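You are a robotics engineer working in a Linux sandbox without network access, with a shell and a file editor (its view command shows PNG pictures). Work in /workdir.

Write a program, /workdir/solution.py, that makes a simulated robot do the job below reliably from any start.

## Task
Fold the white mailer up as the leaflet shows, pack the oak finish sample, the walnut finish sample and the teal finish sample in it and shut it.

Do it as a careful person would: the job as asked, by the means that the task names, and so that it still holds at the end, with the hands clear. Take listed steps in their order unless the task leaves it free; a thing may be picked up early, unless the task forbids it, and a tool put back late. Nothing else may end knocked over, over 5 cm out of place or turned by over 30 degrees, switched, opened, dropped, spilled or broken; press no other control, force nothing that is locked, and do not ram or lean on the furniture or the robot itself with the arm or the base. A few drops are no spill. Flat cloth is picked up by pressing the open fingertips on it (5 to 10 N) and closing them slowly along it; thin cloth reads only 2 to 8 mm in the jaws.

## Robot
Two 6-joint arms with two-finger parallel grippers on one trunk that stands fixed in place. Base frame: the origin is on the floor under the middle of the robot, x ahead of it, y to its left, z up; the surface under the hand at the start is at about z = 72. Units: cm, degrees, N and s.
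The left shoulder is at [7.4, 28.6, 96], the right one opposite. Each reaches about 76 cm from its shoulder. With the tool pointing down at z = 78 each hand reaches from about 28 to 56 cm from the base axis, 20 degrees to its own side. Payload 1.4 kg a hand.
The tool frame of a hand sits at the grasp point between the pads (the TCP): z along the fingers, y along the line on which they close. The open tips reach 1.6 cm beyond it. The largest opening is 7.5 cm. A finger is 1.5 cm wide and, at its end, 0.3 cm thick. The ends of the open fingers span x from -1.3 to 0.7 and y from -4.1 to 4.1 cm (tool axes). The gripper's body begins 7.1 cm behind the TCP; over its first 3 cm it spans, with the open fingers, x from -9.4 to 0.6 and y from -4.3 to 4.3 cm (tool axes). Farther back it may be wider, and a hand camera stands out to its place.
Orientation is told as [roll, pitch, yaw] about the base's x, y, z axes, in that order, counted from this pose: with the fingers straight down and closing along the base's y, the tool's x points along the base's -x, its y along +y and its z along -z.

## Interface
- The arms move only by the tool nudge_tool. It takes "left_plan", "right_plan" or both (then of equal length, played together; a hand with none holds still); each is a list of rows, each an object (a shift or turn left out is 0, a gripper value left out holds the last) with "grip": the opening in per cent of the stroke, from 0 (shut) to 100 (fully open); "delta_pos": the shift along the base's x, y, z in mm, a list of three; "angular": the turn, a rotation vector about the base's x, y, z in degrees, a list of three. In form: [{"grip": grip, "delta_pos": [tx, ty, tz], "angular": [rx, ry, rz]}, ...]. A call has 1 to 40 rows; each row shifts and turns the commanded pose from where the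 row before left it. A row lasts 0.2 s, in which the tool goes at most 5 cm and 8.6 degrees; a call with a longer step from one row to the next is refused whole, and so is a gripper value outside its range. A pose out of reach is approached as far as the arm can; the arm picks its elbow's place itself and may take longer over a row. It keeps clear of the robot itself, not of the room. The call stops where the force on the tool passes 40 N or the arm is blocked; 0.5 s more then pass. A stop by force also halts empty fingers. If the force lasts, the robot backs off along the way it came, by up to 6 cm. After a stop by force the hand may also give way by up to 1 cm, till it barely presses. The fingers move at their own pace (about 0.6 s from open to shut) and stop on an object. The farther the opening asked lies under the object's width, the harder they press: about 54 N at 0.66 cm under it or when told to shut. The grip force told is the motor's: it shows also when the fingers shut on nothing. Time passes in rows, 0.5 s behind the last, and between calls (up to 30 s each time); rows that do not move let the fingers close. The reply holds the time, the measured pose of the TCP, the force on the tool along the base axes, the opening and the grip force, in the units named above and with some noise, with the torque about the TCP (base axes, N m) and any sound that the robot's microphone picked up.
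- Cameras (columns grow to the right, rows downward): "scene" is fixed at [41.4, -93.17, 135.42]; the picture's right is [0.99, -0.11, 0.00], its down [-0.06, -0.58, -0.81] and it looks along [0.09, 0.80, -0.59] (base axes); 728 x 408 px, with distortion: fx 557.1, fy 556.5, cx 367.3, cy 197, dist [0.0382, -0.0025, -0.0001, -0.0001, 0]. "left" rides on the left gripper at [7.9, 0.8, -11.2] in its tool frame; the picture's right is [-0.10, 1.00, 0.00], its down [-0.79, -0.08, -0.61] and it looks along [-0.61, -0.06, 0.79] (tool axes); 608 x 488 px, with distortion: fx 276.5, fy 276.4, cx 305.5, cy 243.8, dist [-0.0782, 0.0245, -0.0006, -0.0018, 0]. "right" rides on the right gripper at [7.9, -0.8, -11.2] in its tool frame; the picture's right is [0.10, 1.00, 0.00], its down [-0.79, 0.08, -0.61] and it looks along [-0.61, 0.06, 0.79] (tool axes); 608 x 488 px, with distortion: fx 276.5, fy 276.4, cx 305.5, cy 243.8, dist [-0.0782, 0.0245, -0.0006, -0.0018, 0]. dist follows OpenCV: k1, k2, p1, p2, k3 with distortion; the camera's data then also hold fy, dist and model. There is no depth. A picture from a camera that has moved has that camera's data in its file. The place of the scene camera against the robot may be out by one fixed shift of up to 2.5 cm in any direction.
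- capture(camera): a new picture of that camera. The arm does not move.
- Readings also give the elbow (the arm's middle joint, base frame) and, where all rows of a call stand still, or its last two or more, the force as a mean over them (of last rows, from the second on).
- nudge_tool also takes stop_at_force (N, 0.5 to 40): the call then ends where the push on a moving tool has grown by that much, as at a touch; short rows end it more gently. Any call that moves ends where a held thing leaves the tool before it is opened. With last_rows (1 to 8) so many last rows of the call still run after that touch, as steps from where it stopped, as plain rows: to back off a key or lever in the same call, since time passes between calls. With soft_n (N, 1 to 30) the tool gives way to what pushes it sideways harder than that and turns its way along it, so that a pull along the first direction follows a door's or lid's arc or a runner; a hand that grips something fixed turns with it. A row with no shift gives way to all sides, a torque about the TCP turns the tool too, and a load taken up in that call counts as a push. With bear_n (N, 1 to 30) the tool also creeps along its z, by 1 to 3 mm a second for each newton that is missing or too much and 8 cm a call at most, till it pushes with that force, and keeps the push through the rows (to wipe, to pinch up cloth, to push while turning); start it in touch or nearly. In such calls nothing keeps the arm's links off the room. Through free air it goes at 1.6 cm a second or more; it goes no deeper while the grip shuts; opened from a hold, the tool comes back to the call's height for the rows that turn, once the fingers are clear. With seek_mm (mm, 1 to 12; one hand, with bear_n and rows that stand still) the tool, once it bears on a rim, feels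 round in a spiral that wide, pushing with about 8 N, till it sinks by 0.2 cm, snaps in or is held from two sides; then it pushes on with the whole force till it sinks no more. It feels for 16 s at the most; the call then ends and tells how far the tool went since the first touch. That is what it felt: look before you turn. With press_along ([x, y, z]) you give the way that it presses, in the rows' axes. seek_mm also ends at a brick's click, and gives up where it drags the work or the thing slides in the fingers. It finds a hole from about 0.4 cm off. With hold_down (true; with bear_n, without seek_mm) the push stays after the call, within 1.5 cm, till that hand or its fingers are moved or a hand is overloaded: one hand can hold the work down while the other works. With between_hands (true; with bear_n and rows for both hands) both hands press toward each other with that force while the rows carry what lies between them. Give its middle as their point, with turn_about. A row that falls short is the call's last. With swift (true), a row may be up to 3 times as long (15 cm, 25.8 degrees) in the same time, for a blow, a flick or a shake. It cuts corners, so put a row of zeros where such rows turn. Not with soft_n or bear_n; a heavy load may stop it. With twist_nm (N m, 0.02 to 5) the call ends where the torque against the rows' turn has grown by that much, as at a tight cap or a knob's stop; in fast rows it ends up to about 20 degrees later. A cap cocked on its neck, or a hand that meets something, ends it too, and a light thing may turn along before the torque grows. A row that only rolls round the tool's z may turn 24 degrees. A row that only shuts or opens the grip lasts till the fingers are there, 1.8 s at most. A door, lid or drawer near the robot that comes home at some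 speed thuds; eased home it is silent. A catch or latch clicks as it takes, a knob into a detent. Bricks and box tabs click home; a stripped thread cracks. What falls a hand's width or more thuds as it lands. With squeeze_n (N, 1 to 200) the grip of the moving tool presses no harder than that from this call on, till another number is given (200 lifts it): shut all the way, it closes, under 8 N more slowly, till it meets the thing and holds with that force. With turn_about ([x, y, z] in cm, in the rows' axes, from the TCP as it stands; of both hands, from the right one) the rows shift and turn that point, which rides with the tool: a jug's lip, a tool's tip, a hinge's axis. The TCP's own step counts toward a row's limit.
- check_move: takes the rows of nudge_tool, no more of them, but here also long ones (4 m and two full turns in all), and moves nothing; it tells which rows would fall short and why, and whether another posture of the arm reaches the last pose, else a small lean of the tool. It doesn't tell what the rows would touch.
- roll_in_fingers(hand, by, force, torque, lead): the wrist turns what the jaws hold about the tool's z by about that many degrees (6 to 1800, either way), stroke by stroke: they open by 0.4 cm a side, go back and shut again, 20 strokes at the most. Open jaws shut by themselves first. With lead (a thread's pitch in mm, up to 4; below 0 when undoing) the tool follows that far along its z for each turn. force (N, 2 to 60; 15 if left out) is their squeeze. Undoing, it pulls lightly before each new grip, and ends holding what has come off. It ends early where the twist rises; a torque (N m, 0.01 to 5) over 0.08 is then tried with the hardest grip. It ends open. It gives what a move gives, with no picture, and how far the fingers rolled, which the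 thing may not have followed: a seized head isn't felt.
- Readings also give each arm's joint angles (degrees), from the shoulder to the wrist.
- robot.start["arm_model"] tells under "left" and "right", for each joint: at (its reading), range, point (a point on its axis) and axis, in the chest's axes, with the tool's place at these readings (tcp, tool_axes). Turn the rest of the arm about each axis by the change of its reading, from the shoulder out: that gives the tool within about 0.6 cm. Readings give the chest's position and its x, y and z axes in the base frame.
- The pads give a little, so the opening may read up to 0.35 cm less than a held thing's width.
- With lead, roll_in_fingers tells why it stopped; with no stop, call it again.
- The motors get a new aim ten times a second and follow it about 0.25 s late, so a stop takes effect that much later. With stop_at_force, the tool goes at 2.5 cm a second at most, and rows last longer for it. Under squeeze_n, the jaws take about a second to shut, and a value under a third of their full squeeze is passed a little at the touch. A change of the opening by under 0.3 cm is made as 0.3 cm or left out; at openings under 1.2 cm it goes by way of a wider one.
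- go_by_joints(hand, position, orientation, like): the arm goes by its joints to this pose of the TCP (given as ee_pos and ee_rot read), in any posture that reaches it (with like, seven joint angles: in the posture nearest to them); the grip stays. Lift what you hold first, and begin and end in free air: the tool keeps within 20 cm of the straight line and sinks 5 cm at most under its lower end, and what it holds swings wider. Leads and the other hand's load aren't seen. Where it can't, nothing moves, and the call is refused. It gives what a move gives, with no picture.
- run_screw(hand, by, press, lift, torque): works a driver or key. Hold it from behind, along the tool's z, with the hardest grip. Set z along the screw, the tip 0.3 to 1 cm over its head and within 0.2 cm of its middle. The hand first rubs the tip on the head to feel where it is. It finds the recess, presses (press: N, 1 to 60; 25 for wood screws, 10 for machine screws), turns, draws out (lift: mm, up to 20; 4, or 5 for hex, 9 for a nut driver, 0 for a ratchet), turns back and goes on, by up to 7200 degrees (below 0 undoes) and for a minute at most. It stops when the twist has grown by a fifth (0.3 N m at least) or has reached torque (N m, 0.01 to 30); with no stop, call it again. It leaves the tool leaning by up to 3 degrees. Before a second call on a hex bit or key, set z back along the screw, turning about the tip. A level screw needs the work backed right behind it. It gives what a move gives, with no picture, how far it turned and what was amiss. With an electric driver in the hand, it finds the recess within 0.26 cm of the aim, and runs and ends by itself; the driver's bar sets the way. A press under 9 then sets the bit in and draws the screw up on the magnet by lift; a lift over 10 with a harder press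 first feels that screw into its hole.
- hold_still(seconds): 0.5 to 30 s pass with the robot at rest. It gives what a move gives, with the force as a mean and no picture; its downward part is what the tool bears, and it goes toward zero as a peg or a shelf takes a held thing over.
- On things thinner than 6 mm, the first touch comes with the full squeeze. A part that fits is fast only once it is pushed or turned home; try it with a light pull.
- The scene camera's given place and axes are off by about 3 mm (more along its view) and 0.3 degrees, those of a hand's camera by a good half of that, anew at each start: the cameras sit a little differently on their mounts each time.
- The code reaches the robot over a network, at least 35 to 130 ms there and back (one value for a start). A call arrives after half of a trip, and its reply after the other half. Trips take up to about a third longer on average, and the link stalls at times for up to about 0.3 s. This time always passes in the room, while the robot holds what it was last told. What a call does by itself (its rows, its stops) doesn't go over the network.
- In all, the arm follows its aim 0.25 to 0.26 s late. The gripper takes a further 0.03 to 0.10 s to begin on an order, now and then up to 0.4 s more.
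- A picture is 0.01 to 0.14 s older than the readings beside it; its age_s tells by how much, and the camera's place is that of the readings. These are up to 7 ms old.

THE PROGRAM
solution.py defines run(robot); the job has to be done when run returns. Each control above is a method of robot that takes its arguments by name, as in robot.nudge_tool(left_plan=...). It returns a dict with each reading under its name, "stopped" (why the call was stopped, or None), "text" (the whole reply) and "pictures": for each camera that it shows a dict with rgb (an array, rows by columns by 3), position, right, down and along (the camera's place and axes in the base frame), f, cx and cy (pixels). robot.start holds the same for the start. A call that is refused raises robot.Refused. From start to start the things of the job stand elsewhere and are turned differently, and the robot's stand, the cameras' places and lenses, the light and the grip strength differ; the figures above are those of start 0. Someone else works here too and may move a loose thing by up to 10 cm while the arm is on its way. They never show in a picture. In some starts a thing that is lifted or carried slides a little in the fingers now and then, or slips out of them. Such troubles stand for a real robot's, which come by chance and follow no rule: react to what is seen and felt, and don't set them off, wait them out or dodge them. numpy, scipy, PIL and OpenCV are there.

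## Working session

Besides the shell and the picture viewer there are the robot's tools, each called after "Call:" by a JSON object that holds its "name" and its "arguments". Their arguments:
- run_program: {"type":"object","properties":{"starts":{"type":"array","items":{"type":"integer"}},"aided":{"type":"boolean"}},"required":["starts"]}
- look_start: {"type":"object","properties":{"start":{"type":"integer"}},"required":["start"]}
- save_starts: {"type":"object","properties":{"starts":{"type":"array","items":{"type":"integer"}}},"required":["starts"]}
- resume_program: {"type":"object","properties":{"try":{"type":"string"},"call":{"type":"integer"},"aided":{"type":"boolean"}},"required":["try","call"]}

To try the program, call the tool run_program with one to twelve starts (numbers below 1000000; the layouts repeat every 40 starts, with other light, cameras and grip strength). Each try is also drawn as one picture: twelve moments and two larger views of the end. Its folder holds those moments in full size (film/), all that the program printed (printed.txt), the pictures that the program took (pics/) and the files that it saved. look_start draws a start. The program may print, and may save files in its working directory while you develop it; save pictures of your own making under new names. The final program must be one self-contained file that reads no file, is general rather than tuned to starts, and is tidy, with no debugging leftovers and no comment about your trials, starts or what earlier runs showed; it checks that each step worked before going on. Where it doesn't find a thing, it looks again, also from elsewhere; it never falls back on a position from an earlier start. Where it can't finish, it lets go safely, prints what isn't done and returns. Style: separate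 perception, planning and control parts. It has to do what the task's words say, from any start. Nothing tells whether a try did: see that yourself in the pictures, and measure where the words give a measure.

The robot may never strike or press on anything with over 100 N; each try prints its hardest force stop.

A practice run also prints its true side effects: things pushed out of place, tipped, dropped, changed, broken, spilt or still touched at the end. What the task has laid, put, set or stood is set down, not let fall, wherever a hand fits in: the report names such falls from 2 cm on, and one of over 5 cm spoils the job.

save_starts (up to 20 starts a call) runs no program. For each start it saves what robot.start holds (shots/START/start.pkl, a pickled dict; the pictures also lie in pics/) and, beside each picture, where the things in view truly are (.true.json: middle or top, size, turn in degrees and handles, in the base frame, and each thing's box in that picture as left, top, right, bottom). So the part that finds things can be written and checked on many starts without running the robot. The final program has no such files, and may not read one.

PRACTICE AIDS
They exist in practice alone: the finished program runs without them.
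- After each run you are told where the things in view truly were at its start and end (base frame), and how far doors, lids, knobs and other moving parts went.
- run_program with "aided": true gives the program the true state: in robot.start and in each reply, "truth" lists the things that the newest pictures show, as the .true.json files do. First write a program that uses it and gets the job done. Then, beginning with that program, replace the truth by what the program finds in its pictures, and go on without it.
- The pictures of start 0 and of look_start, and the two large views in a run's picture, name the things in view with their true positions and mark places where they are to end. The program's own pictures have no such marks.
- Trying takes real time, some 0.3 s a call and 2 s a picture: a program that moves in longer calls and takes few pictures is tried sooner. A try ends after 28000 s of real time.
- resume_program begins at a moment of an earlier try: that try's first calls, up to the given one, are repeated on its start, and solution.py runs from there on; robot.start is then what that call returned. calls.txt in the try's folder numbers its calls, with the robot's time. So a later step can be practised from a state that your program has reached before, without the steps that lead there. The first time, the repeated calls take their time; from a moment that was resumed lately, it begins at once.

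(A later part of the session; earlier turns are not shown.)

```bash
cd /workdir; cat src/c_perception.py
```

```text
# ---------------------------------------------------------------- perception

class View:
    """A picture without lens distortion, with maps of what tells card from plywood."""

    def __init__(self, picture):
        self.focal = vec(picture["f"], picture.get("fy", picture["f"]))
        self.centre = vec(picture["cx"], picture["cy"])
        lens = np.array([[self.focal[0], 0, self.centre[0]], [0, self.focal[1], self.centre[1]], Z])
        self.rgb = cv2.undistort(np.asarray(picture["rgb"]), lens, np.array(picture.get("dist", np.zeros(5)), float))
        axes = np.c_[picture["right"], picture["down"], picture["along"]]
        self.read_pose = pose(Rotation.from_matrix(axes).as_matrix(), picture["position"])
        self.log = np.log(cv2.GaussianBlur(self.rgb.astype(np.float32), (0, 0), 0.6) + 8)
        self.blue = self.log[..., 2] - self.log[..., 0]
        self.light = np.ascontiguousarray(self.log[..., 1])
        bright = np.percentile(self.light, 90)
        dark = cv2.morphologyEx((self.light < bright - 1.3).astype(np.uint8), cv2.MORPH_OPEN, np.ones((7, 7)))
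        self.clear = 1 - cv2.dilate(dark, np.ones((7, 7))).astype(np.float32)
        self.wood = np.percentile(self.blue[self.light > bright - 0.55], 25)
        self.card = np.clip((self.blue - self.wood - 0.05) / 0.07, 0, 1)

    def hide(self, points):
        """Leaves out what a convex body, given in the camera's frame, covers."""
        ahead = points[points[:, 2] > 1]
        if len(ahead) > 2:
            hull = cv2.convexHull(np.round(self.pixels(ahead)).astype(np.int32))
            cv2.fillConvexPoly(self.clear, hull, 0)
            cv2.polylines(self.clear, [hull], True, 0, 9)

    def pixels(self, points):
        return points[..., :2] / np.maximum(points[..., 2:], 0.1) * self.focal + self.centre

    def rays(self, pixels):
        return np.c_[(pixels - self.centre) / self.focal, np.ones(len(pixels))]

    @staticmethod
    def read(image, pixels):
        return cv2.remap(image, pixels.astype(np.float32), None, cv2.INTER_LINEAR)

    def profiles(self, image, pixels, normals, radius):
        """Values of a map on a line through each pixel, averaged a little sideways."""
        line = pixels[:, None] + np.arange(-radius, radius + 1)[:, None] * normals[:, None]
        side = (normals[:, ::-1] * (1, -1))[:, None]
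        return sum(self.read(image, line + k * side) for k in (-1.5, 0, 1.5)) / 3

    def card_ends(self, rim, radius):
        """How surely the card ends at each step along the normals of a predicted rim."""
        blue, light, card, clear = (self.profiles(image, rim.pixels, rim.normals, radius + 4)
                                    for image in (self.blue, self.light, self.card, self.clear))

        def at(values, k):
            return values[:, 4 + k:values.shape[1] - 4 + k]

        warmer = sum(w * (at(blue, -k) - at(blue, k)) for k, w in ((1, 0.4), (2, 0.35), (3, 0.25)))
        darker = at(light, -1) - at(light, 1)
        step = np.where(rim.cut[:, None], darker, abs(darker)) * np.clip(warmer / 0.04, 0, 1)
        clear = at(clear, 0) > 0.99
        return np.maximum(warmer + 0.3 * step, 0), np.maximum(at(card, -2), at(card, -4)) * clear, clear[:, radius]


def find_samples(view, plane, span):
    """The samples whose tops lie in a plane (its pose in the camera's frame), within `span` of
    its origin. They are found by their white labels and told apart by their colours."""
    def disc(size):
        return cv2.getStructuringElement(cv2.MORPH_ELLIPSE, (size, size))

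    def colours(centre, axes, alongs, acrosses):
        spots = centre + np.array([(a, b) for a in alongs for b in acrosses]) @ axes
        return view.read(view.log, view.pixels(apply(plane, np.c_[spots, np.zeros(len(spots))]))[None])[0]

    scale = 8
    grid = np.arange(-span, span, 1 / scale)
    spots = np.stack(np.meshgrid(grid, grid, [0]), -1)[:, :, 0]
    white = view.read(view.log, view.pixels(apply(plane, spots))).min(2)
    white = cv2.morphologyEx(white, cv2.MORPH_CLOSE, disc(7))
    excess = cv2.morphologyEx(white, cv2.MORPH_TOPHAT, disc(23))
    _, patches, stats, _ = cv2.connectedComponentsWithStats((excess > 0.36).astype(np.uint8))
    found = {}
    for i in np.flatnonzero(abs(stats[:, 4] / scale ** 2 - 11) < 6):
        patch = patches == i
        points = spots[patch & (white > np.percentile(white[patch], 75) - 0.33)][:, :2]
        centre = points.mean(0)
        variances, axes = np.linalg.eigh(np.cov(points.T))
        axes = axes.T[::-1]
        if (abs(np.sqrt(12 * variances[::-1]) - LABEL) > (0.75, 0.5)).any():
            continue
        alongs = np.linspace(-3.2, 3.2, 9)
        own = np.median(colours(centre, axes, (-3.4, -3.1, 3.1, 3.4), (-0.5, 0, 0.5)), axis=0)
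        unlike = [abs(colours(centre, axes, alongs, k * vec(1.9, 2.4, 2.9, 3.3)) - own).mean() for k in (1, -1)]
        red, green, blue = own - np.percentile(colours(centre, axes, alongs / 1.5, (-0.5, 0, 0.5)), 85, axis=0)
        if min(unlike) < 0.15 and max(red, green) - min(red, blue) > 0.25:
            name = "teal" if green > red + 0.2 else "walnut" if green < -0.75 else "oak"
            centre = centre + axes[1] * LABEL_OFFSET * np.sign(unlike[1] - unlike[0])
            found[name] = np.r_[centre, np.degrees(np.arctan2(axes[0, 1], axes[0, 0]))]
    return found


Rim = namedtuple("Rim", "panels points pixels normals cut")


def cast(poses, rays):
    """Depth at which each camera ray meets the mailer, and whether that spot is white."""
    depth, white = np.full(len(rays), np.inf), np.zeros(len(rays), bool)
    for panel, T in zip(PANELS.values(), poses):
        normals = panel.normals @ T[:3, :3].T
        slope = rays @ normals.T + 1e-9
        reach = (panel.offsets + normals @ T[:3, 3]) / slope
        entry = np.where(slope < 0, reach, -np.inf)
        near = entry.max(1)
        hit = (near < np.where(slope > 0, reach, np.inf).min(1)) & (near > 0) & (near < depth)
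        depth[hit], white[hit] = near[hit], panel.white[entry[hit].argmax(1)]
    return depth, white


def placed(poses, panels, points):
    return np.einsum("nij,nj->ni", poses[panels, :3, :3], points) + poses[panels, :3, 3]


def predict_rim(view, poses):
    """Points at which white card should border on a cut edge or on what lies behind.
    `poses` are the panels' in the camera's frame; the normals point away from the white."""
    rim = np.vstack([panel.rim for panel in PANELS.values()])
    panels = np.concatenate([[i] * len(panel.rim) for i, panel in enumerate(PANELS.values())])
    points = placed(poses, panels, rim[:, :3])
    pixels = view.pixels(points)
    along = view.pixels(placed(poses, panels, rim[:, :3] + 0.7 * rim[:, 3:])) - pixels
    spacing = np.linalg.norm(along, axis=1)
    keep = (points[:, 2] > 4) & (spacing > 1.5) & (abs(pixels - view.centre) < view.centre - 8).all(1)
    panels, rim, points, pixels = panels[keep], rim[keep], points[keep], pixels[keep]
    normals = (along[keep] / spacing[keep, None])[:, ::-1] * (1, -1)
    offsets = vec(-2.5, -0.4, 0.4, 1.8)[:, None, None]
    hit, white = (a.reshape(4, -1) for a in cast(poses, view.rays((pixels + offsets * normals).reshape(-1, 2))))
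    flip = white[2]
    border = np.where(flip, white[3] & ~white[1] & ~white[0], white[0] & white[1] & ~white[3])
    keep = border & (np.minimum(hit[1], hit[2]) > points[:, 2] - 0.35)
    cut = np.isfinite(np.where(flip, hit[0], hit[3]))
    normals[flip] *= -1
    eye, spots = inverse(poses[0])[:3, 3], apply(inverse(poses[0]), points)
    behind = eye + (spots - eye) * (eye[2] / np.maximum(eye[2] - spots[:, 2], 1e-3))[:, None]
    foot = (spots[:, 2] < 0.4) & (poses[panels, :3, 2] @ poses[0, :3, 2] < 0.5)
    keep &= cut | ((np.linalg.norm(behind, axis=1) < 45) & ~foot)
    return Rim(panels[keep], rim[keep, :3], pixels[keep], normals[keep], cut[keep])


def rim_support(view, rim, tolerance):
    """For each rim point: 1 if the picture shows it, -1 if not, 0 if it is hidden."""
    if not len(rim.pixels):
        return np.zeros(0)
    drop, card, clear = view.card_ends(rim, tolerance)
    return np.where((drop * card).max(1) > 0.055, 1, -1) * clear


class Tracker:
    """Keeps the mailer's place and crease angles and both arms' errors, as a Kalman
    filter fed by fits of the mailer's model to the hand cameras' pictures."""

    SCATTER = vec(0.08, 0.08, 0.08, 0.15, 0.15, 0.15, 0.05, 0.3, 0.3)   # of camera and base, per picture
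    SLOT = {LEFT: np.arange(3, 21), RIGHT: np.arange(21, 39)}

    def __init__(self, start):
        chest = np.array(start["chest position"], float)
        self.arms = {s: Arm(start["arm_model"][name], chest) for s, name in NAME.items()}
        self.mounts = {s: inverse(self.arms[s].tool) @ View(start["pictures"][name]).read_pose
                       for s, name in NAME.items()}
        self.state = np.r_[40, 12, 0, Arm.ERROR, Arm.ERROR]
        self.covariance = np.diag(np.r_[0, 0, 0, Arm.SPREAD, Arm.SPREAD] ** 2)
        self.angles = {name: 0.0 for name in PANELS if name != "base"}
        self.spreads = {}

    @property
    def place(self):
        return self.state[:3].copy()

    def error(self, s):
        return self.state[self.SLOT[s]]

    def expect(self, place, shift, turn):
        """The mailer should now be at `place`, give or take so much."""
        self.state[:3] = place
        self.covariance[:3, :3] += np.diag(vec(shift, shift, turn) ** 2)

    def joints_of(self, s, view, near):
        """Joint angles at a picture, with the sag under the arm's weight."""
        joints = self.arms[s].solve(view.read_pose @ inverse(self.mounts[s]), near)
        return joints + self.arms[s].sag(joints)

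    def camera(self, s, joints, error):
        return self.arms[s].true_tool(joints, error) @ self.mounts[s] @ small_move(error[12:])

    def search(self, view, camera, shift, turn):
        """Likely places of the mailer within `shift` and `turn` of where it is thought to be."""
        poses = np.array(list(panel_poses(self.angles).values()))
        eye = inverse(on_table(self.place)) @ camera
        aloft = pose(rot(X, 180), (8, 0, 45))
        if any(self.angles.values()):
            aloft = eye.copy()
            ahead = unit(vec(2, 0, 4) - eye[:3, 3])
            across = unit(np.cross(ahead, eye[:3, 1] + 0.01))
            aloft[:3, :3] = np.c_[-across, np.cross(across, ahead), ahead]
        seen = inverse(aloft) @ poses
        rim = predict_rim(view, seen)
        depth = placed(seen, rim.panels, rim.points)[:, 2:]
        step = rim.normals * view.focal / depth
        outer = view.rays(rim.pixels + step)
        free = np.flatnonzero(np.isinf(cast(seen, outer)[0]))[::2]
        probes = np.vstack([apply(aloft, (rays * depth)[free]) for rays in (view.rays(rim.pixels - step), outer)])
        card = cv2.GaussianBlur((2 * view.card - 1) * view.clear, (0, 0), 3)
        grid = np.arange(-shift, shift + 0.1, max(1, shift / 16))
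        shifts = np.stack(np.meshgrid(grid, grid, [0]), -1).reshape(-1, 3)
        found, back = [], inverse(camera)
        for heading in self.place[2] + np.arange(-turn, turn + 0.1, max(4, turn / 30)):
            points = apply(back @ on_table((*self.place[:2], heading)), probes)
            values = view.read(card, view.pixels(points + (shifts @ back[:3, :3].T)[:, None]))
            inside, outside = np.split(values, 2, axis=1)
            scores = np.minimum(inside, -outside).sum(1) + 0.25 * (inside - outside).sum(1)
            found.append((scores.max(), np.r_[self.place[:2] + shifts[scores.argmax(), :2], heading]))
        return [place for _, place in sorted(found, key=lambda entry: -entry[0])]

    def scan(self, view, base, angles, name, choices):
        """The angle of one crease that the picture bears out best."""
        scores = [rim_support(view, predict_rim(view, base @ np.array(list(
            panel_poses({**angles, name: choice}).values()))), 3).sum() for choice in choices]
        return float(choices[np.argmax(np.convolve(np.pad(scores, 1, "edge"), (1, 3, 1), "valid"))])

    def fit(self, s, view, joints, place, angles, loose):
        """Fits the model to a picture, beginning at `place` and `angles`; `loose` gives the
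        spread of the creases that may be off. Returns None if too little is in view."""
        own, count = np.r_[0:3, self.SLOT[s]], len(self.state)
        prior = np.r_[self.state, np.zeros(9), [angles[name] for name in loose]]
        covariance = np.diag(np.r_[np.zeros(count), self.SCATTER, list(loose.values())] ** 2)
        covariance[:count, :count] = self.covariance
        information = np.linalg.inv(covariance)
        active = np.r_[own, count:len(prior)]

        def base_at(v):
            camera = self.camera(s, joints, v[self.SLOT[s]]) @ small_move(v[count:count + 6])
            return inverse(camera) @ on_table(v) @ small_move(np.r_[0, 0, v[count + 6:count + 9], 0])

        def folds_at(v):
            return np.array(list(panel_poses({**angles, **dict(zip(loose, v[count + 9:]))}).values()))

        value, spread = np.r_[place, prior[3:]], covariance
        for shrink in (1, 0.6, 0.35, 0.2, 0.1, 0.05):
            base, folds = base_at(value), folds_at(value)
            rim = predict_rim(view, base @ folds)
            if len(rim.pixels) < 12:
                return None
            J = np.zeros((len(rim.pixels), len(prior)))
            for i in active:
                nudged = value + 0.01 * (np.arange(len(prior)) == i)
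                poses = base_at(nudged) @ folds if i < count + 9 else base @ folds_at(nudged)
                J[:, i] = ((view.pixels(placed(poses, rim.panels, rim.points)) - rim.pixels) * rim.normals).sum(1) * 100
            doubt = np.clip(np.sqrt(((J @ covariance) * J).sum(1)), 0, 22) * shrink
            radius = int(2 * doubt.max() + 5)
            drop, card, clear = view.card_ends(rim, radius)
            strength = np.minimum(drop, 0.2) * card * (drop >= np.roll(drop, 1, 1)) * (drop > np.roll(drop, -1, 1))
            strength[:, [0, -1]] = 0
            noise = np.hypot(0.7, 0.06 * view.focal[0] / placed(base @ folds, rim.panels, rim.points)[:, 2])
            step, rows = np.zeros(len(prior)), np.arange(len(J))
            for narrow in (1, 0.8, 0.6, 0.45):
                width = np.hypot(1.5 * noise, 1.5 * narrow * doubt)
                off = np.arange(-radius, radius + 1) - (J @ step)[:, None]
                pick = np.clip((strength * np.exp(-0.5 * (off / width[:, None]) ** 2)).argmax(1), 1, 2 * radius - 1)
                before, peak, after = (drop[rows, pick + k] for k in (-1, 0, 1))
                miss = pick - radius + np.clip(0.5 * (before - after) / np.minimum(before - 2 * peak + after, -1e-6), -1, 1)
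                weight = (strength[rows, pick] > 0.05) * clear / (1 + ((miss - J @ step) / width) ** 2) ** 2
                weight /= (2 * noise) ** 2 + (0.7 * narrow * doubt) ** 2
                spread = np.linalg.inv(information + J.T @ (J * weight[:, None]))
                step = spread @ (J.T @ (weight * miss) + information @ (prior - value))
            value = value + step
        rim = predict_rim(view, base_at(value) @ folds_at(value))
        support = rim_support(view, rim, 1)
        return Fit(value[:count], spread[:count, :count], {**angles, **dict(zip(loose, value[count + 9:]))},
                   dict(zip(loose, np.sqrt(np.diag(spread))[count + 9:])), rim, support, base_at(value))

    def accept(self, fit):
        self.state, self.covariance, self.angles, self.spreads = fit[:4]


class Fit(namedtuple("Fit", "state covariance angles spreads rim support base")):
    def share(self, *names):
        """How much of the predicted rim (of these panels) the picture shows."""
        chosen = [i for i, name in enumerate(PANELS) if name in names or not names]
        support = self.support[np.isin(self.rim.panels, chosen)]
        return (support > 0).sum() / (abs(support).sum() + 2)

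    @property
    def score(self):
        return self.support.sum()
```

```bash
cd /workdir; cat src/d_control.py src/e_plan.py
```

```text
# ---------------------------------------------------------------- control

DOWN = np.diag([-1.0, 1, -1])
WORLD = np.eye(4)


def tilted(yaw=0, to_x=0, to_y=0):
    """Fingers down and turned by `yaw`; the wrist then leans toward +x and +y."""
    return turned(vec(-to_y, to_x, 0)) @ rot(Z, yaw) @ DOWN


def leaning(angle, way, yaw):
    """The wrist leans by `angle` toward the compass direction `way`, from which `yaw` counts."""
    c, s = cos_sin(way)
    return tilted(way + yaw, angle * c, angle * s)


class Target(namedtuple("Target", "pose opening force point")):
    """Where a tool should truly be, how far open, and with what force it presses on `point`."""

    def moved(self, T):
        return Target(T @ self.pose, self.opening, T[:3, :3] @ self.force, apply(T, self.point))

    def shifted(self, shift):
        return self.moved(pose(p=shift))

    def drawn_back(self, distance):
        return self.shifted(-distance * self.pose[:3, 2])

    def pressing(self, force):
        return self._replace(force=force + np.zeros(3))

    def opened(self, opening):
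        return self._replace(opening=opening)


def spot_at(spot, point, attitude, opening=0):
    """Target that puts a spot of the tool at `point`."""
    return Target(pose(attitude, point - attitude @ spot), opening, np.zeros(3), np.array(point, float))


def tip_at(point, attitude, opening=0, finger=(0, 0, 0)):
    """Target that puts the fingertips at `point`, or the one that lies toward `finger`."""
    return spot_at(TIP + np.sign(attitude[:, 1] @ finger) * opening / 2 * Y, point, attitude, opening)


class Hands:
    """Moves the tools to true poses, given in the mailer's frame unless another is named."""

    def __init__(self, robot, tracker):
        self.robot, self.tracker, self.reply = robot, tracker, robot.start
        self.command = {s: self.read_pose(s) for s in NAME}
        self.grip = {s: self.opening(s) for s in NAME}
        self.target = {s: self.stance(s, WORLD) for s in NAME}
        self.unsure = set(NAME)
        self.heard = ""

    @property
    def frame(self):
        return on_table(self.tracker.place)

    def read_pose(self, s):
        turn = Rotation.from_euler("xyz", self.reply[f"{NAME[s]}_ee_rot"], degrees=True)
        return pose(turn.as_matrix() @ DOWN, self.reply[f"{NAME[s]}_ee_pos"])

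    def read_joints(self, s):
        return np.array(self.reply[f"{NAME[s]}_joint angles"], float)[Arm.JOINTS]

    def opening(self, s):
        return self.reply[f"{NAME[s]}_opening"]

    def flex(self, s):
        """How far the load bends each joint behind its motor."""
        arm, joints = self.tracker.arms[s], self.read_joints(s)
        return -arm.FLEX * arm.STIFFNESS * np.radians(arm.solve(self.command[s], joints) - joints)

    def tool(self, s, frame=None):
        """Where the tool truly is."""
        arm, joints = self.tracker.arms[s], self.read_joints(s)
        true = arm.true_tool(joints + arm.sag(joints) + self.flex(s), self.tracker.error(s))
        return inverse(self.frame if frame is None else frame) @ true

    def tip(self, s, frame=None):
        return apply(self.tool(s, frame), TIP)

    def stance(self, s, frame=None):
        """A target at which the tool stays where it is, without a load."""
        tool = self.tool(s, frame)
        return Target(tool, self.grip[s], np.zeros(3), tool[:3, 3])

    def aimed(self, s):
        """The tool's last target."""
        return self.target[s].moved(inverse(self.frame))

    def move(self, paths, step=3.5, turn=8, wait=0, frame=None, **options):
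        """Plays a target or a list of them for each hand, at most `step` cm and `turn` degrees a row."""
        frame = self.frame if frame is None else frame
        paths = {s: [target.moved(frame) for target in (path if isinstance(path, list) else [path])]
                 for s, path in paths.items()}
        self.target.update({s: path[-1] for s, path in paths.items()})
        self.heard = ""
        for _ in range(3):
            if self.play(self.rows(paths, step, turn, wait), options):
                return
            paths = {s: [target] for s, target in self.target.items()}
        raise Trouble("a move was cut short again and again")

    def rows(self, paths, step, turn, wait):
        rows, joints = {s: [] for s in paths}, {s: self.read_joints(s) for s in paths}
        for i in range(max(map(len, paths.values()))):
            legs = {}
            for s, path in paths.items():
                goal, opening, force, point = path[min(i, len(path) - 1)]
                command, joints[s] = self.tracker.arms[s].aim(goal, force, point, joints[s], self.tracker.error(s))
                legs[s] = (command[:3, 3] - self.command[s][:3, 3],
                           turn_vector(command[:3, :3] @ self.command[s][:3, :3].T), self.grip[s], opening)
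                self.command[s], self.grip[s] = command, opening
            count = int(np.ceil(max(max(np.linalg.norm(shift) / step, np.linalg.norm(spin) / turn, 1)
                                    for shift, spin, _, _ in legs.values())))
            for s, (shift, spin, before, after) in legs.items():
                notches = max(1, min(count, int(abs(after - before) / 0.4)))
                grips = before + (after - before) * np.ceil(np.arange(1, count + 1) * notches / count) / notches
                rows[s] += [{"delta_pos": (shift * 10 / count).tolist(), "angular": (spin / count).tolist(),
                             "grip": float(np.clip(grip / 0.075, 0, 100))} for grip in grips]
        return {s: plan + [{"delta_pos": [0, 0, 0]}] * wait for s, plan in rows.items()}

    def play(self, rows, options):
        """Returns False if the call ended only because something left the jaws."""
        for first in range(0, max(map(len, rows.values())), 40):
            plans = {f"{NAME[s]}_plan": plan[first:first + 40] for s, plan in rows.items()}
            self.reply = self.robot.nudge_tool(**plans, **options)
            text, stopped = self.reply["text"], self.reply["stopped"]
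            self.heard += text
            if stopped or "short by" in text:
                for s in NAME if stopped else rows:
                    self.command[s] = self.read_pose(s)
                    self.unsure.add(s)
                if "left the tool" in text:
                    return False
                raise Trouble(stopped or "a pose was out of reach")
        return True

    def settle(self, s):
        """At rest in free air a tool reads its command, which a stop leaves uncertain."""
        if s in self.unsure and np.linalg.norm((self.read_pose(s) - self.command[s])[:3, 3]) > 0.35:
            self.command[s] = self.read_pose(s)
        self.unsure.discard(s)

    def dwell(self, seconds):
        self.reply = self.robot.hold_still(seconds=seconds)

    def press(self, s, target, force):
        """Comes down gently on a spot and bears on it."""
        self.move({s: [target.shifted(6 * Z), target.shifted(1.5 * Z)]})
        self.move({s: [target, target.pressing(-force * Z)]}, step=0.7)

    def hover(self, s, target, height):
        """Touches down at a spot and rises till the fingertips are just `height` over it."""
        for _ in range(3):
            self.move({s: [target.shifted(Z), target.pressing(-3 * Z)]}, step=0.7, turn=3, wait=1, squeeze_n=200)
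            wanted = self.tip(s)[2] + height
            lift = wanted - apply(target.pose, TIP)[2]
            for _ in range(5):
                self.move({s: target.shifted(lift * Z)}, step=0.5, wait=1)
                short = wanted - self.tip(s)[2]
                if short < 0.12:
                    break
                lift += min(short, 0.35)
            if short > -0.17:
                return

    def swing(self, s, arc, start, end, target_at, forces, stride, behind=0.4, step=1.5):
        """Pushes a flap round its crease, with a force between `forces` that follows how far
        the fingertip has got. Returns the angle reached."""
        angle, force, outward = start, forces[0], 0
        for _ in range(16):
            goal = min(angle + stride, end)
            push = force * arc.normal((angle + goal) / 2)
            self.move({s: target_at(goal).shifted(outward * arc.along(goal)).pressing(push)}, step=step)
            reached, radius = arc.polar(self.tip(s), behind)
            stalled = force >= forces[1] and reached < angle + 2
            force = np.clip(force + 1.2 * np.radians(goal - reached) * radius, 0, forces[1])
            outward = np.clip(outward + 0.6 * (arc.polar(target_at(reached).point)[1] - radius), -1.5, 1.5)
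            angle = reached
            if angle >= end - 3 or stalled:
                break
        return angle


class Eyes:
    """Takes pictures with the hand cameras and keeps the tracker up to date."""

    def __init__(self, robot, tracker, hands):
        self.robot, self.tracker, self.hands = robot, tracker, hands

    def picture(self, s):
        """A view without the hands in it, the arm's joints and the camera's pose."""
        view = View(self.robot.capture(camera=NAME[s])["pictures"][NAME[s]])
        joints = self.tracker.joints_of(s, view, self.hands.read_joints(s)) + self.hands.flex(s)
        camera = self.tracker.camera(s, joints, self.tracker.error(s))
        for hand in NAME:
            tool = self.hands.tool(hand, camera)
            for shape in hand_shapes(self.hands.opening(hand)):
                view.hide(apply(tool, shape))
        return view, joints, camera

    def look(self, s, loose=None, shift=12, turn=30):
        """Finds the mailer near where it is thought to be, else within `shift` and `turn`."""
        tracker, loose = self.tracker, loose or {}
        view, joints, camera = self.picture(s)
        best = tracker.fit(s, view, joints, tracker.place, tracker.angles, loose)
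        if not best or best.share() < 0.7:
            covariance = tracker.covariance.copy()
            tracker.expect(tracker.place, shift, turn)
            for place in tracker.search(view, camera, shift, turn)[:3]:
                fit = tracker.fit(s, view, joints, place, tracker.angles, loose)
                if fit and (not best or fit.score > best.score + 15):
                    best = fit
            tracker.covariance = covariance
        if not best or best.share() < 0.6 or best.score < 25:
            return None
        tracker.accept(best)
        return best

    def samples(self, s, plane, span):
        """The samples whose tops lie in a plane of the robot's frame."""
        view, _, camera = self.picture(s)
        return find_samples(view, inverse(camera) @ plane, span)


# ---------------------------------------------------------------- planning

ramp = np.interp
SQUARE = 87.8      # angle of the front and the back wall that leaves a side wall most room


class Arc(namedtuple("Arc", "centre out up")):
    """The circle on which a flap turns: it points along `out` when flat, along `up` at 90 degrees."""

    def along(self, angle):
        c, s = cos_sin(angle)
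        return c * self.out + s * self.up

    def normal(self, angle):
        return self.along(angle + 90)

    def point(self, angle, radius, behind=0):
        return self.centre + radius * self.along(angle) - behind * self.normal(angle)

    def polar(self, point, behind=0):
        out, up = (point - self.centre) @ self.out, (point - self.centre) @ self.up
        radius = np.hypot(out, up)
        return wrap(np.degrees(np.arctan2(up, out) + behind / radius) - 100) + 100, radius


def front_wall_arc(y):
    return Arc(vec(-5.65, y, 0.15), -X, Z)


def back_wall_arc(y):
    return Arc(vec(5.65, y, 0.15), X, Z)


def footprint(angles):
    """Points of the mailer's outline that are low enough to meet the sample board."""
    poses = panel_poses(angles)
    points = np.vstack([apply(poses[name], panel.rim[::6, :3]) for name, panel in PANELS.items()])
    return points[points[:, 2] < 3.5]


def room(points, places, samples):
    """Least distance between points of the mailer, at any of these places, and the sample board."""
    points = np.vstack([apply(on_table(place), points) for place in places])
    gaps = [np.linalg.norm(np.maximum(abs(apply(inverse(on_table(sample)), points))[:, :2] - SAMPLE[:2] / 2, 0),
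                           axis=1).min() for sample in samples]
    return min(gaps) - 2.4


def best_site(wish, room_at):
    """The spot nearest to `wish` that leaves room enough."""
    spots = [vec(x, y) for x in np.arange(-3, 3.1, 1.5) for y in np.arange(0, 26, 1.0)]
    spots.sort(key=lambda spot: np.hypot(1.5 * spot[0], spot[1]))
    return next((wish + spot for spot in spots if room_at(wish + spot) > 1), None)


def plan_stroke(place, goal, samples):
    """Where one two-handed stroke should take the flat blank on its way to `goal`."""
    points = footprint({name: 0 for name in PANELS})
    rest = wrap(goal[2] - place[2] + 60) - 60
    heading = place[2] + rest / np.ceil(abs(rest) / 66 + 1e-6)
    if abs(place[0] - goal[0]) < 6.5 and abs(place[1] - goal[1] - 4) < 13:
        site = best_site(goal[:2], lambda xy: room(points, np.linspace(place, (*xy, heading), 8)[1:], samples))
        if site is not None and site[1] < max(place[1], goal[1]) + 12:
            return np.r_[site, heading]
    site = best_site(goal[:2], lambda xy: room(points, np.linspace((*xy, place[2]), (*xy, heading), 6), samples))
    return np.r_[goal[:2] if site is None else site, place[2]]


def level_hand(s, swing, lean=65):
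    """Lying nearly level, from the side and by `swing` from the front."""
    return rot(Z, s * swing) @ tilted(0, 0, s * lean)


def palm(s, opening, height=7.4):
    """Astride a side wall and leaning to the front, so that the gripper's body bears on its top."""
    return spot_at(vec(0.6, 0, -7.1), vec(-3.8, s * 9.35, height), tilted(0, -47, 0), opening)


def overview(s):
    return tip_at(vec(-7, s * 12, 19), tilted(-s * 15, -3, s * 10), 7.5)
```

```bash
cd /workdir; sed -n 1,300p src/f_job.py
```

```text
class Job:
    """The steps of the job. Each ends by looking whether it worked, and may be begun anew."""

    def __init__(self, robot):
        self.tracker = Tracker(robot.start)
        self.hands = Hands(robot, self.tracker)
        self.eyes = Eyes(robot, self.tracker, self.hands)
        self.samples = {}
        self.packed = []
        self.holder = None

    # ---- looking

    def see(self, s, viewpoints=(), frame=None, **options):
        """Looks at the mailer from where the hand is or from each viewpoint, till it is found."""
        for viewpoint in viewpoints or [None]:
            if viewpoint:
                self.hands.move({s: viewpoint}, wait=1, frame=frame)
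                self.hands.settle(s)
            fit = self.eyes.look(s, **options)
            if fit:
                return fit
        raise Trouble("the mailer was not found")

    def folded(self, angles, shift=0.4, turn=2):
        """Notes what the last moves should have done."""
        self.tracker.expect(self.tracker.place, shift, turn)
        self.tracker.angles.update(angles)

    def require(self, name, least):
        if self.tracker.angles[name] < least:
            raise Trouble(f"the {name} is not folded far enough")

    def survey(self):
        """Finds the blank and the samples; the varied views also tell the arms' errors."""
        hands, tracker = self.hands, self.tracker
        tracker.expect(np.r_[apply(hands.tool(LEFT, WORLD), (-13, 8, 0))[:2], 0], 3, 10)
        try:
            self.see(LEFT, shift=26, turn=180)
        except Trouble:
            self.see(LEFT, [tip_at(vec(30, y, 102), tilted(), 7.5) for y in (12, 28, 42)], WORLD, shift=30, turn=180)
        middle = on_table(np.r_[np.clip(tracker.place[:2], (38, 5), (45, 20)), 0])
        for x, y, z, yaw, to_x, to_y in ((-8, 10, 20, 0, 0, 8), (-6, 13, 14, 10, 0, 42),
                                         (-2, 14, 19, -65, 0, 15), (-9, 11, 21, -10, -15, 0)):
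            hands.move({s: tip_at(vec(x, s * y, z), tilted(s * yaw, to_x, s * to_y), 7.5) for s in NAME},
                       wait=1, frame=middle)
            for s in NAME:
                hands.settle(s)
                self.eyes.look(s)
        self.find_samples(SAMPLES)

    def find_samples(self, names):
        """Looks over the table's right part till these samples are found."""
        plane, missing = pose(p=(42, -18, TABLE + BOARD + SAMPLE[2])), set(names)
        for x, y, yaw in ((33, -20, 0), (33, -10, 0), (33, -30, 0), (27, -22, 0), (40, -28, 40), (38, -14, -25)):
            self.hands.move({RIGHT: tip_at(vec(x, y, 95), tilted(yaw), 7.5)}, wait=1, frame=WORLD)
            self.hands.settle(RIGHT)
            for name, place in self.eyes.samples(RIGHT, plane, 32).items():
                self.samples[name] = place + (*plane[:2, 3], 0)
                missing.discard(name)
            if not missing:
                return
        raise Trouble(f"the {' and the '.join(sorted(missing))} sample was not found")

    # ---- the flat blank

    def turn_blank(self):
        """Slides the blank so that its front wall faces the right arm and its lid the left."""
        for _ in range(7):
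            place = self.tracker.place
            end = plan_stroke(place, vec(41, 11, 80), self.samples.values())
            if abs(wrap(place[2] - 80)) < 7 and np.linalg.norm(end[:2] - place[:2]) < 2.2:
                return
            self.stroke(place, end)
        raise Trouble("the blank does not follow the fingers")

    def stroke(self, start, end):
        """Drags the blank with a fingertip of each hand."""
        hands, load = self.hands, 9
        offset = np.clip(vec(41, 14) - start[:2], -4, 4) * (abs(end[2] - start[2]) < 1)
        spots = {s: [np.r_[place[:2] + offset, TABLE + CARD]
                     + rot(Z, place[2] - (start[2] + end[2]) / 2) @ Y * s * (10.5 - 0.4 * np.linalg.norm(offset))
                     for place in np.linspace(start, end, 9)] for s in NAME}
        paths = {s: [tip_at(spot, tilted(0, 0, s * 12)) for spot in spots[s]] for s in NAME}
        pulls = {s: [load * (0.4 * unit(way) - Z) for way in np.gradient(spots[s], axis=0) + 1e-6] for s in NAME}
        hands.move({s: [paths[s][0].shifted(z * Z) for z in (8, 1.5)] for s in NAME}, frame=WORLD)
        hands.move({s: [paths[s][0], paths[s][0].pressing(-load * Z)] for s in NAME}, step=0.8, frame=WORLD)
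        hands.move({s: [target.pressing(pull) for target, pull in zip(paths[s], pulls[s])] for s in NAME},
                   step=2, wait=1, frame=WORLD)
        for _ in range(3):
            lags = {s: (spots[s][-1] - hands.tip(s, WORLD)) * (1, 1, 0) for s in NAME}
            if max(map(np.linalg.norm, lags.values())) < 0.5:
                break
            hands.move({s: hands.target[s].shifted(1.2 * lags[s]) for s in NAME}, step=1, wait=1, frame=WORLD)
        hands.move({s: [paths[s][-1].pressing(-load * Z), paths[s][-1].shifted(1.5 * Z)] for s in NAME},
                   step=2.5, frame=WORLD)
        self.tracker.expect(end, 1.5, 5)
        self.see_blank()

    def see_blank(self):
        middle = on_table(np.r_[np.clip(self.tracker.place[:2], (36, 5), (45, 20)), 0])
        self.hands.move({s: overview(s) for s in NAME}, wait=1, frame=middle)
        if not [s for s in NAME if self.eyes.look(s)]:
            self.see(LEFT, [overview(LEFT).shifted((-3, y, 8)) for y in (0, 12)], middle, shift=25, turn=180)

    # ---- front and back wall

    def stand_back_wall(self):
        """The back wall is held down while the rest of the blank is turned over it; tipped
        back, the blank is left with its back wall standing and its front wall raised a little."""
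        hands, arc = self.hands, Arc(vec(5.65, -3.5, 0.15), -X, Z)

        def left(point, lean):
            return tip_at(point, leaning(lean, ramp(lean, (15, 50), (-4, 5)), -90))

        def right(point, lean):
            return tip_at(point, leaning(lean, 170, 90))

        def under(a):
            point = arc.point(a, ramp(a, (5, 30, 80, 120), (16.3, 15.7, 11.6, 10.3)), 0.4)
            return right(np.maximum(point, (-99, -99, 0.9)), ramp(a, (5, 60, 100, 140), (42, 50, 45, 40)))

        def inside(a):
            point = arc.point(a, ramp(a, (0, 50, 90), (4.65, 11, 13)), -0.15) * (1, 0, 1)
            return left(point, ramp(a, (0, 40, 90), (22, 25, 50)))

        hold = left(vec(10.3, 0, 0.45), 55)
        hands.move({LEFT: hold.shifted(8 * Z), RIGHT: self.pad(arc.point(0, 19) + 7 * Z)})
        hands.press(LEFT, hold, 12)
        self.lift_edge(arc)
        hands.move({RIGHT: [right(vec(-14, -3.5, 14), 10), right(vec(-15, -3.5, 3), 35),
                            right(vec(-13.5, -3.5, 0.7), 42), right(vec(-10.7, -3.5, 0.9), 42)]}, step=2.5)
        hands.move({RIGHT: [under(a) for a in range(8, 80, 7)]}, step=2.5)
        hands.swing(RIGHT, arc, 76, 134, under, (3, 5), 12, step=2.5)
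        hands.dwell(6)
        hands.move({RIGHT: [under(a) for a in range(124, 66, -7)]}, step=2.5)
        hands.move({LEFT: [hold, left(vec(10.5, 0, 4), 55), inside(90)]}, step=2)
        angles = range(75, 0, -7)
        hands.move({LEFT: [inside(a) for a in angles], RIGHT: [under(max(a - 9, 0)) for a in angles]}, step=1.5)
        hold = left(vec(1, 0, 0.35), 22)
        hands.move({LEFT: [hold, hold.pressing(-18 * Z)]}, step=0.7)
        self.folded({"back wall": 63, "front wall": 10}, 1, 3)

    @staticmethod
    def pad(point):
        return tip_at(point, tilted(-103, -9, 5), 7.5, -X)

    def lift_edge(self, arc):
        """Pushes a pad against the blank's front edge and takes the edge up by friction."""
        hands, length, top = self.hands, 17.78, 42
        hold = hands.aimed(LEFT)
        for force in (7.5, 6.5, 8.5, 7, 6, 8):
            def edge(a, push=force):
                return self.pad(arc.point(a, length) - 0.15 * Z).pressing(arc.normal(a) - push * arc.along(a))

            beside = self.pad(arc.point(0, length + 1.3) - 0.15 * Z)
            hands.move({RIGHT: [beside.shifted(3.5 * Z), beside.shifted(1.3 * Z)]})
            hands.move({RIGHT: beside.shifted(-0.7 * Z)}, step=0.7)
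            hands.move({RIGHT: edge(0).pressing(force * X - 5 * Z), LEFT: hold.pressing(hold.force - 0.2 * force * X)},
                       step=1)
            hands.move({RIGHT: [edge(a) for a in np.arange(6.4, top + 1, 4.5)]}, step=1.5)
            finger = apply(hands.tool(RIGHT), apply(inverse(beside.pose), beside.point))
            hands.move({RIGHT: edge(top, -3), LEFT: hold}, step=1.5)
            if arc.polar(finger)[1] > length - 1.3:
                return
            hands.move({RIGHT: beside.shifted(12 * Z)})
        raise Trouble("the blank's edge does not come up")

    def fold_front_wall(self):
        hands, arc = self.hands, front_wall_arc(-3.5)

        def push(a):
            attitude = leaning(ramp(a, (30, 60, 110, 140), (42, 30, 32, 38)), 170, 90)
            return tip_at(arc.point(a, ramp(a, (30, 140), (5.2, 4.7)), 0.4), attitude)

        self.eyes.look(RIGHT, {"back wall": 8, "front wall": 5})
        self.eyes.look(LEFT, {"back wall": 8, "front wall": 5})
        hands.swing(RIGHT, arc, 20, 148, push, (5.5, 8.5), 16)
        hands.dwell(15)
        hands.move({RIGHT: [push(a) for a in range(140, 69, -10)]
                    + [tip_at(vec(-11, -3.5, 6), leaning(35, 170, 90)), self.front_view()]}, step=2.5, wait=1)
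        self.folded({"front wall": 83})
        self.see(RIGHT, loose={"back wall": 8, "front wall": 8})
        self.require("front wall", 74)

    @staticmethod
    def front_view():
        return tip_at(vec(-15, -2, 17), tilted(-20, -10, 0), 7.5)

    def fold_back_wall(self):
        """The right hand stops the mailer at the foot of its front wall."""
        hands, arc = self.hands, back_wall_arc(0)

        def push(a):
            return tip_at(arc.point(a, 7.2, 0.4), leaning(ramp(a, (60, 140), (55, 25)), 5, -90))

        stop = tip_at(vec(-6.2, 0, 0.7), leaning(50, 170, 90))
        hands.move({RIGHT: [stop.shifted((-5, 0, 4)), stop.shifted((-2.3, 0, 0.3))]})
        hands.move({RIGHT: stop}, step=1.5)
        hold = hands.aimed(LEFT).pressing(0)
        hands.move({LEFT: [hold, hold.shifted((1, 0, 3)), hold.shifted((3, 0, 12))]}, step=2.5)
        hands.move({LEFT: [tip_at(vec(8, 0, 24), tilted(-80, 15, 22)), tip_at(vec(21, 0, 24), tilted(-80, 25, 25)),
                           tip_at(vec(20, 0, 14), tilted(-82, 42, 15)), tip_at(vec(14, 0, 7.5), leaning(55, 5, -90))]},
                   step=4.5)
        hands.swing(LEFT, arc, 58, 148, push, (2.5, 5), 16)
        hands.dwell(20)
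        hands.move({LEFT: [push(a) for a in range(140, 65, -10)] + [tip_at(vec(13, 0, 8), leaning(45, 5, -90))]},
                   step=2.5)
        hands.move({RIGHT: [stop.shifted((-3, 0, 1.3)), self.front_view()]}, step=2.5, wait=1)
        self.folded({"back wall": 81}, 0.8, 3)
        self.see(RIGHT, loose={"back wall": 8, "front wall": 3, "lid": 2})
        self.require("back wall", 72)

    # ---- holding and carrying

    def hold_front_wall(self):
        """The left hand takes the front wall, turns the mailer to face the robot and holds it down."""
        hands, lean = self.hands, self.tracker.angles["front wall"] - 90
        hands.move({RIGHT: tip_at(vec(32, -24, 94), tilted(), 7.5)}, frame=WORLD)
        hands.move({LEFT: [tip_at(vec(16, 0, 26), tilted(-80, 20, 25)), tip_at(vec(-2, 0, 26), tilted(-85, 0, 25)),
                           tip_at(vec(-7, 8, 17), tilted(-90, -6, 22), 5)]})
        upright = tip_at(vec(-5.65, 5, 3.7), tilted(-90, 0, 25))
        grip = upright.moved(about(front_wall_arc(5).centre, rot(Y, lean)))
        hands.move({LEFT: [grip.drawn_back(5).opened(5), grip.opened(5)]}, step=2.5)
        hands.move({LEFT: grip}, wait=3, squeeze_n=25)
        self.holder = LEFT
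        points = np.vstack([footprint(self.tracker.angles), block((-2, 2), [-26.5], [0])])
        site = best_site(vec(39.5, 11), lambda xy: room(points, [(*xy, h) for h in (0, 15, 30)], self.samples.values()))
        self.carry(LEFT, upright, np.r_[site, 0])
        hands.move({LEFT: upright.moved(about(front_wall_arc(5).centre, rot(Y, -1))).pressing(-12 * Z)}, step=1)
        self.folded({"front wall": 88, "back wall": 78}, 1, 4)
        self.see(RIGHT, [overview(RIGHT)], loose={"back wall": 6, "front wall": 3, "lid": 2})

    def carry(self, s, grip, end):
        """Slides the mailer to another place by a wall that the hand holds."""
        start = self.tracker.place
        places = [start + (end - start) * vec(min(1, 1.5 * t), min(1, 1.5 * t), t) for t in np.linspace(0, 1, 13)]
        self.hands.move({s: [grip.pressing(-1.5 * Z).moved(on_table(place)) for place in places]},
                        step=1.5, turn=5, wait=2, frame=WORLD)
        self.tracker.expect(end, 0.5, 2)

    def let_go(self, s):
        """Takes the load off a hand that holds a wall, opens it and lifts it off."""
        hands = self.hands
        here = hands.stance(s)
        hands.move({s: here}, step=1, turn=3, wait=1)
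        hands.move({s: here.opened(3)}, wait=2, squeeze_n=200)
        hands.move({s: here.opened(3).drawn_back(3).shifted(3 * Z)}, step=2.5)
        if self.holder == s:
            self.holder = None

    # ---- side walls

    def fold_ear(self, s, end, beyond=150):
        """Swings an ear in beyond square; `end` is 1 for the back wall's, -1 for the front wall's."""
        hands, back = self.hands, end > 0
        name = f"{NAME[s]} {'back' if back else 'front'} ear"
        wall = self.tracker.angles["back wall" if back else "front wall"]
        arc = Arc(vec(end * (5.65 + 2.5 * cos_sin(wall)[0]), s * 9.49, 0), s * Y, -end * X)

        offset = 0.25 if back else 0.7

        def push(a, behind=offset):
            if back:
                attitude = leaning(57, s * ramp(a, (0, 45, 90, 140), (85, 92, 112, 128)), -s * 90)
                return tip_at(arc.point(a, 4, behind) + ramp(a, (30, 100), (1.5, 3.1)) * Z, attitude)
            return tip_at(arc.point(a, 4, behind) + 2.8 * Z, tilted(-s * 75, -10, s * 37))

        angle = self.tracker.angles[name]
        start = push(angle, 2.2)
        hands.move({s: [start.shifted((-2, s * 6, 6)), start.shifted((0, s * 4.5, 1.5)), start]})
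        hands.swing(s, arc, angle, beyond, push, (1.2, 3), 25, behind=offset)
        hands.dwell(4)
        hands.move({s: [tip_at(arc.point(a, 4, 0.9) + 3.1 * Z, push(max(a, 90)).pose[:3, :3]) for a in (125, 100, 75, 60)]
                    + [tip_at(vec(0, s * 18, 9), push(90).pose[:3, :3])]}, step=2.5)
        self.folded({name: 0.58 * beyond})

    def fold_ears(self, s):
        self.fold_ear(s, 1, 150 if s == LEFT else 133)
        self.fold_ear(s, -1)
        if s == RIGHT:
            self.right_back_wall()
        ears = [f"{NAME[s]} {end} ear" for end in ("front", "back")]
        self.see(s, [overview(s)], loose={ears[0]: 10, ears[1]: 10, "back wall": 5, "lid": 2, f"{NAME[s]} wing": 3})
        for ear in ears:
            self.require(ear, 65)

    def right_back_wall(self):
        """Pushes the back wall, which the ear's swing has tipped back, upright by the lid's wing."""
        def wing(a, y=11.3):
            return tip_at(back_wall_arc(-y).point(a, 10.4, 1.1), leaning(48, -103, 90))

        self.hands.move({RIGHT: [tip_at(vec(3, -19, 11), leaning(48, -103, 90)), wing(52, 18), wing(52)]})
        self.hands.move({RIGHT: [wing(a) for a in (64, 75, 86, 100)]}, step=2, wait=2)
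        self.hands.move({RIGHT: [wing(76), wing(76, 18), tip_at(vec(0, -20, 13), tilted(0, 0, -35))]}, step=2.5)
        self.folded({"back wall": 82, "right wing": 2})

    def roll_side_wall(self, s):
        """Raises the side flap, rolls it over the ears and pinches it down inside."""
        hands, out = self.hands, s * Y
```

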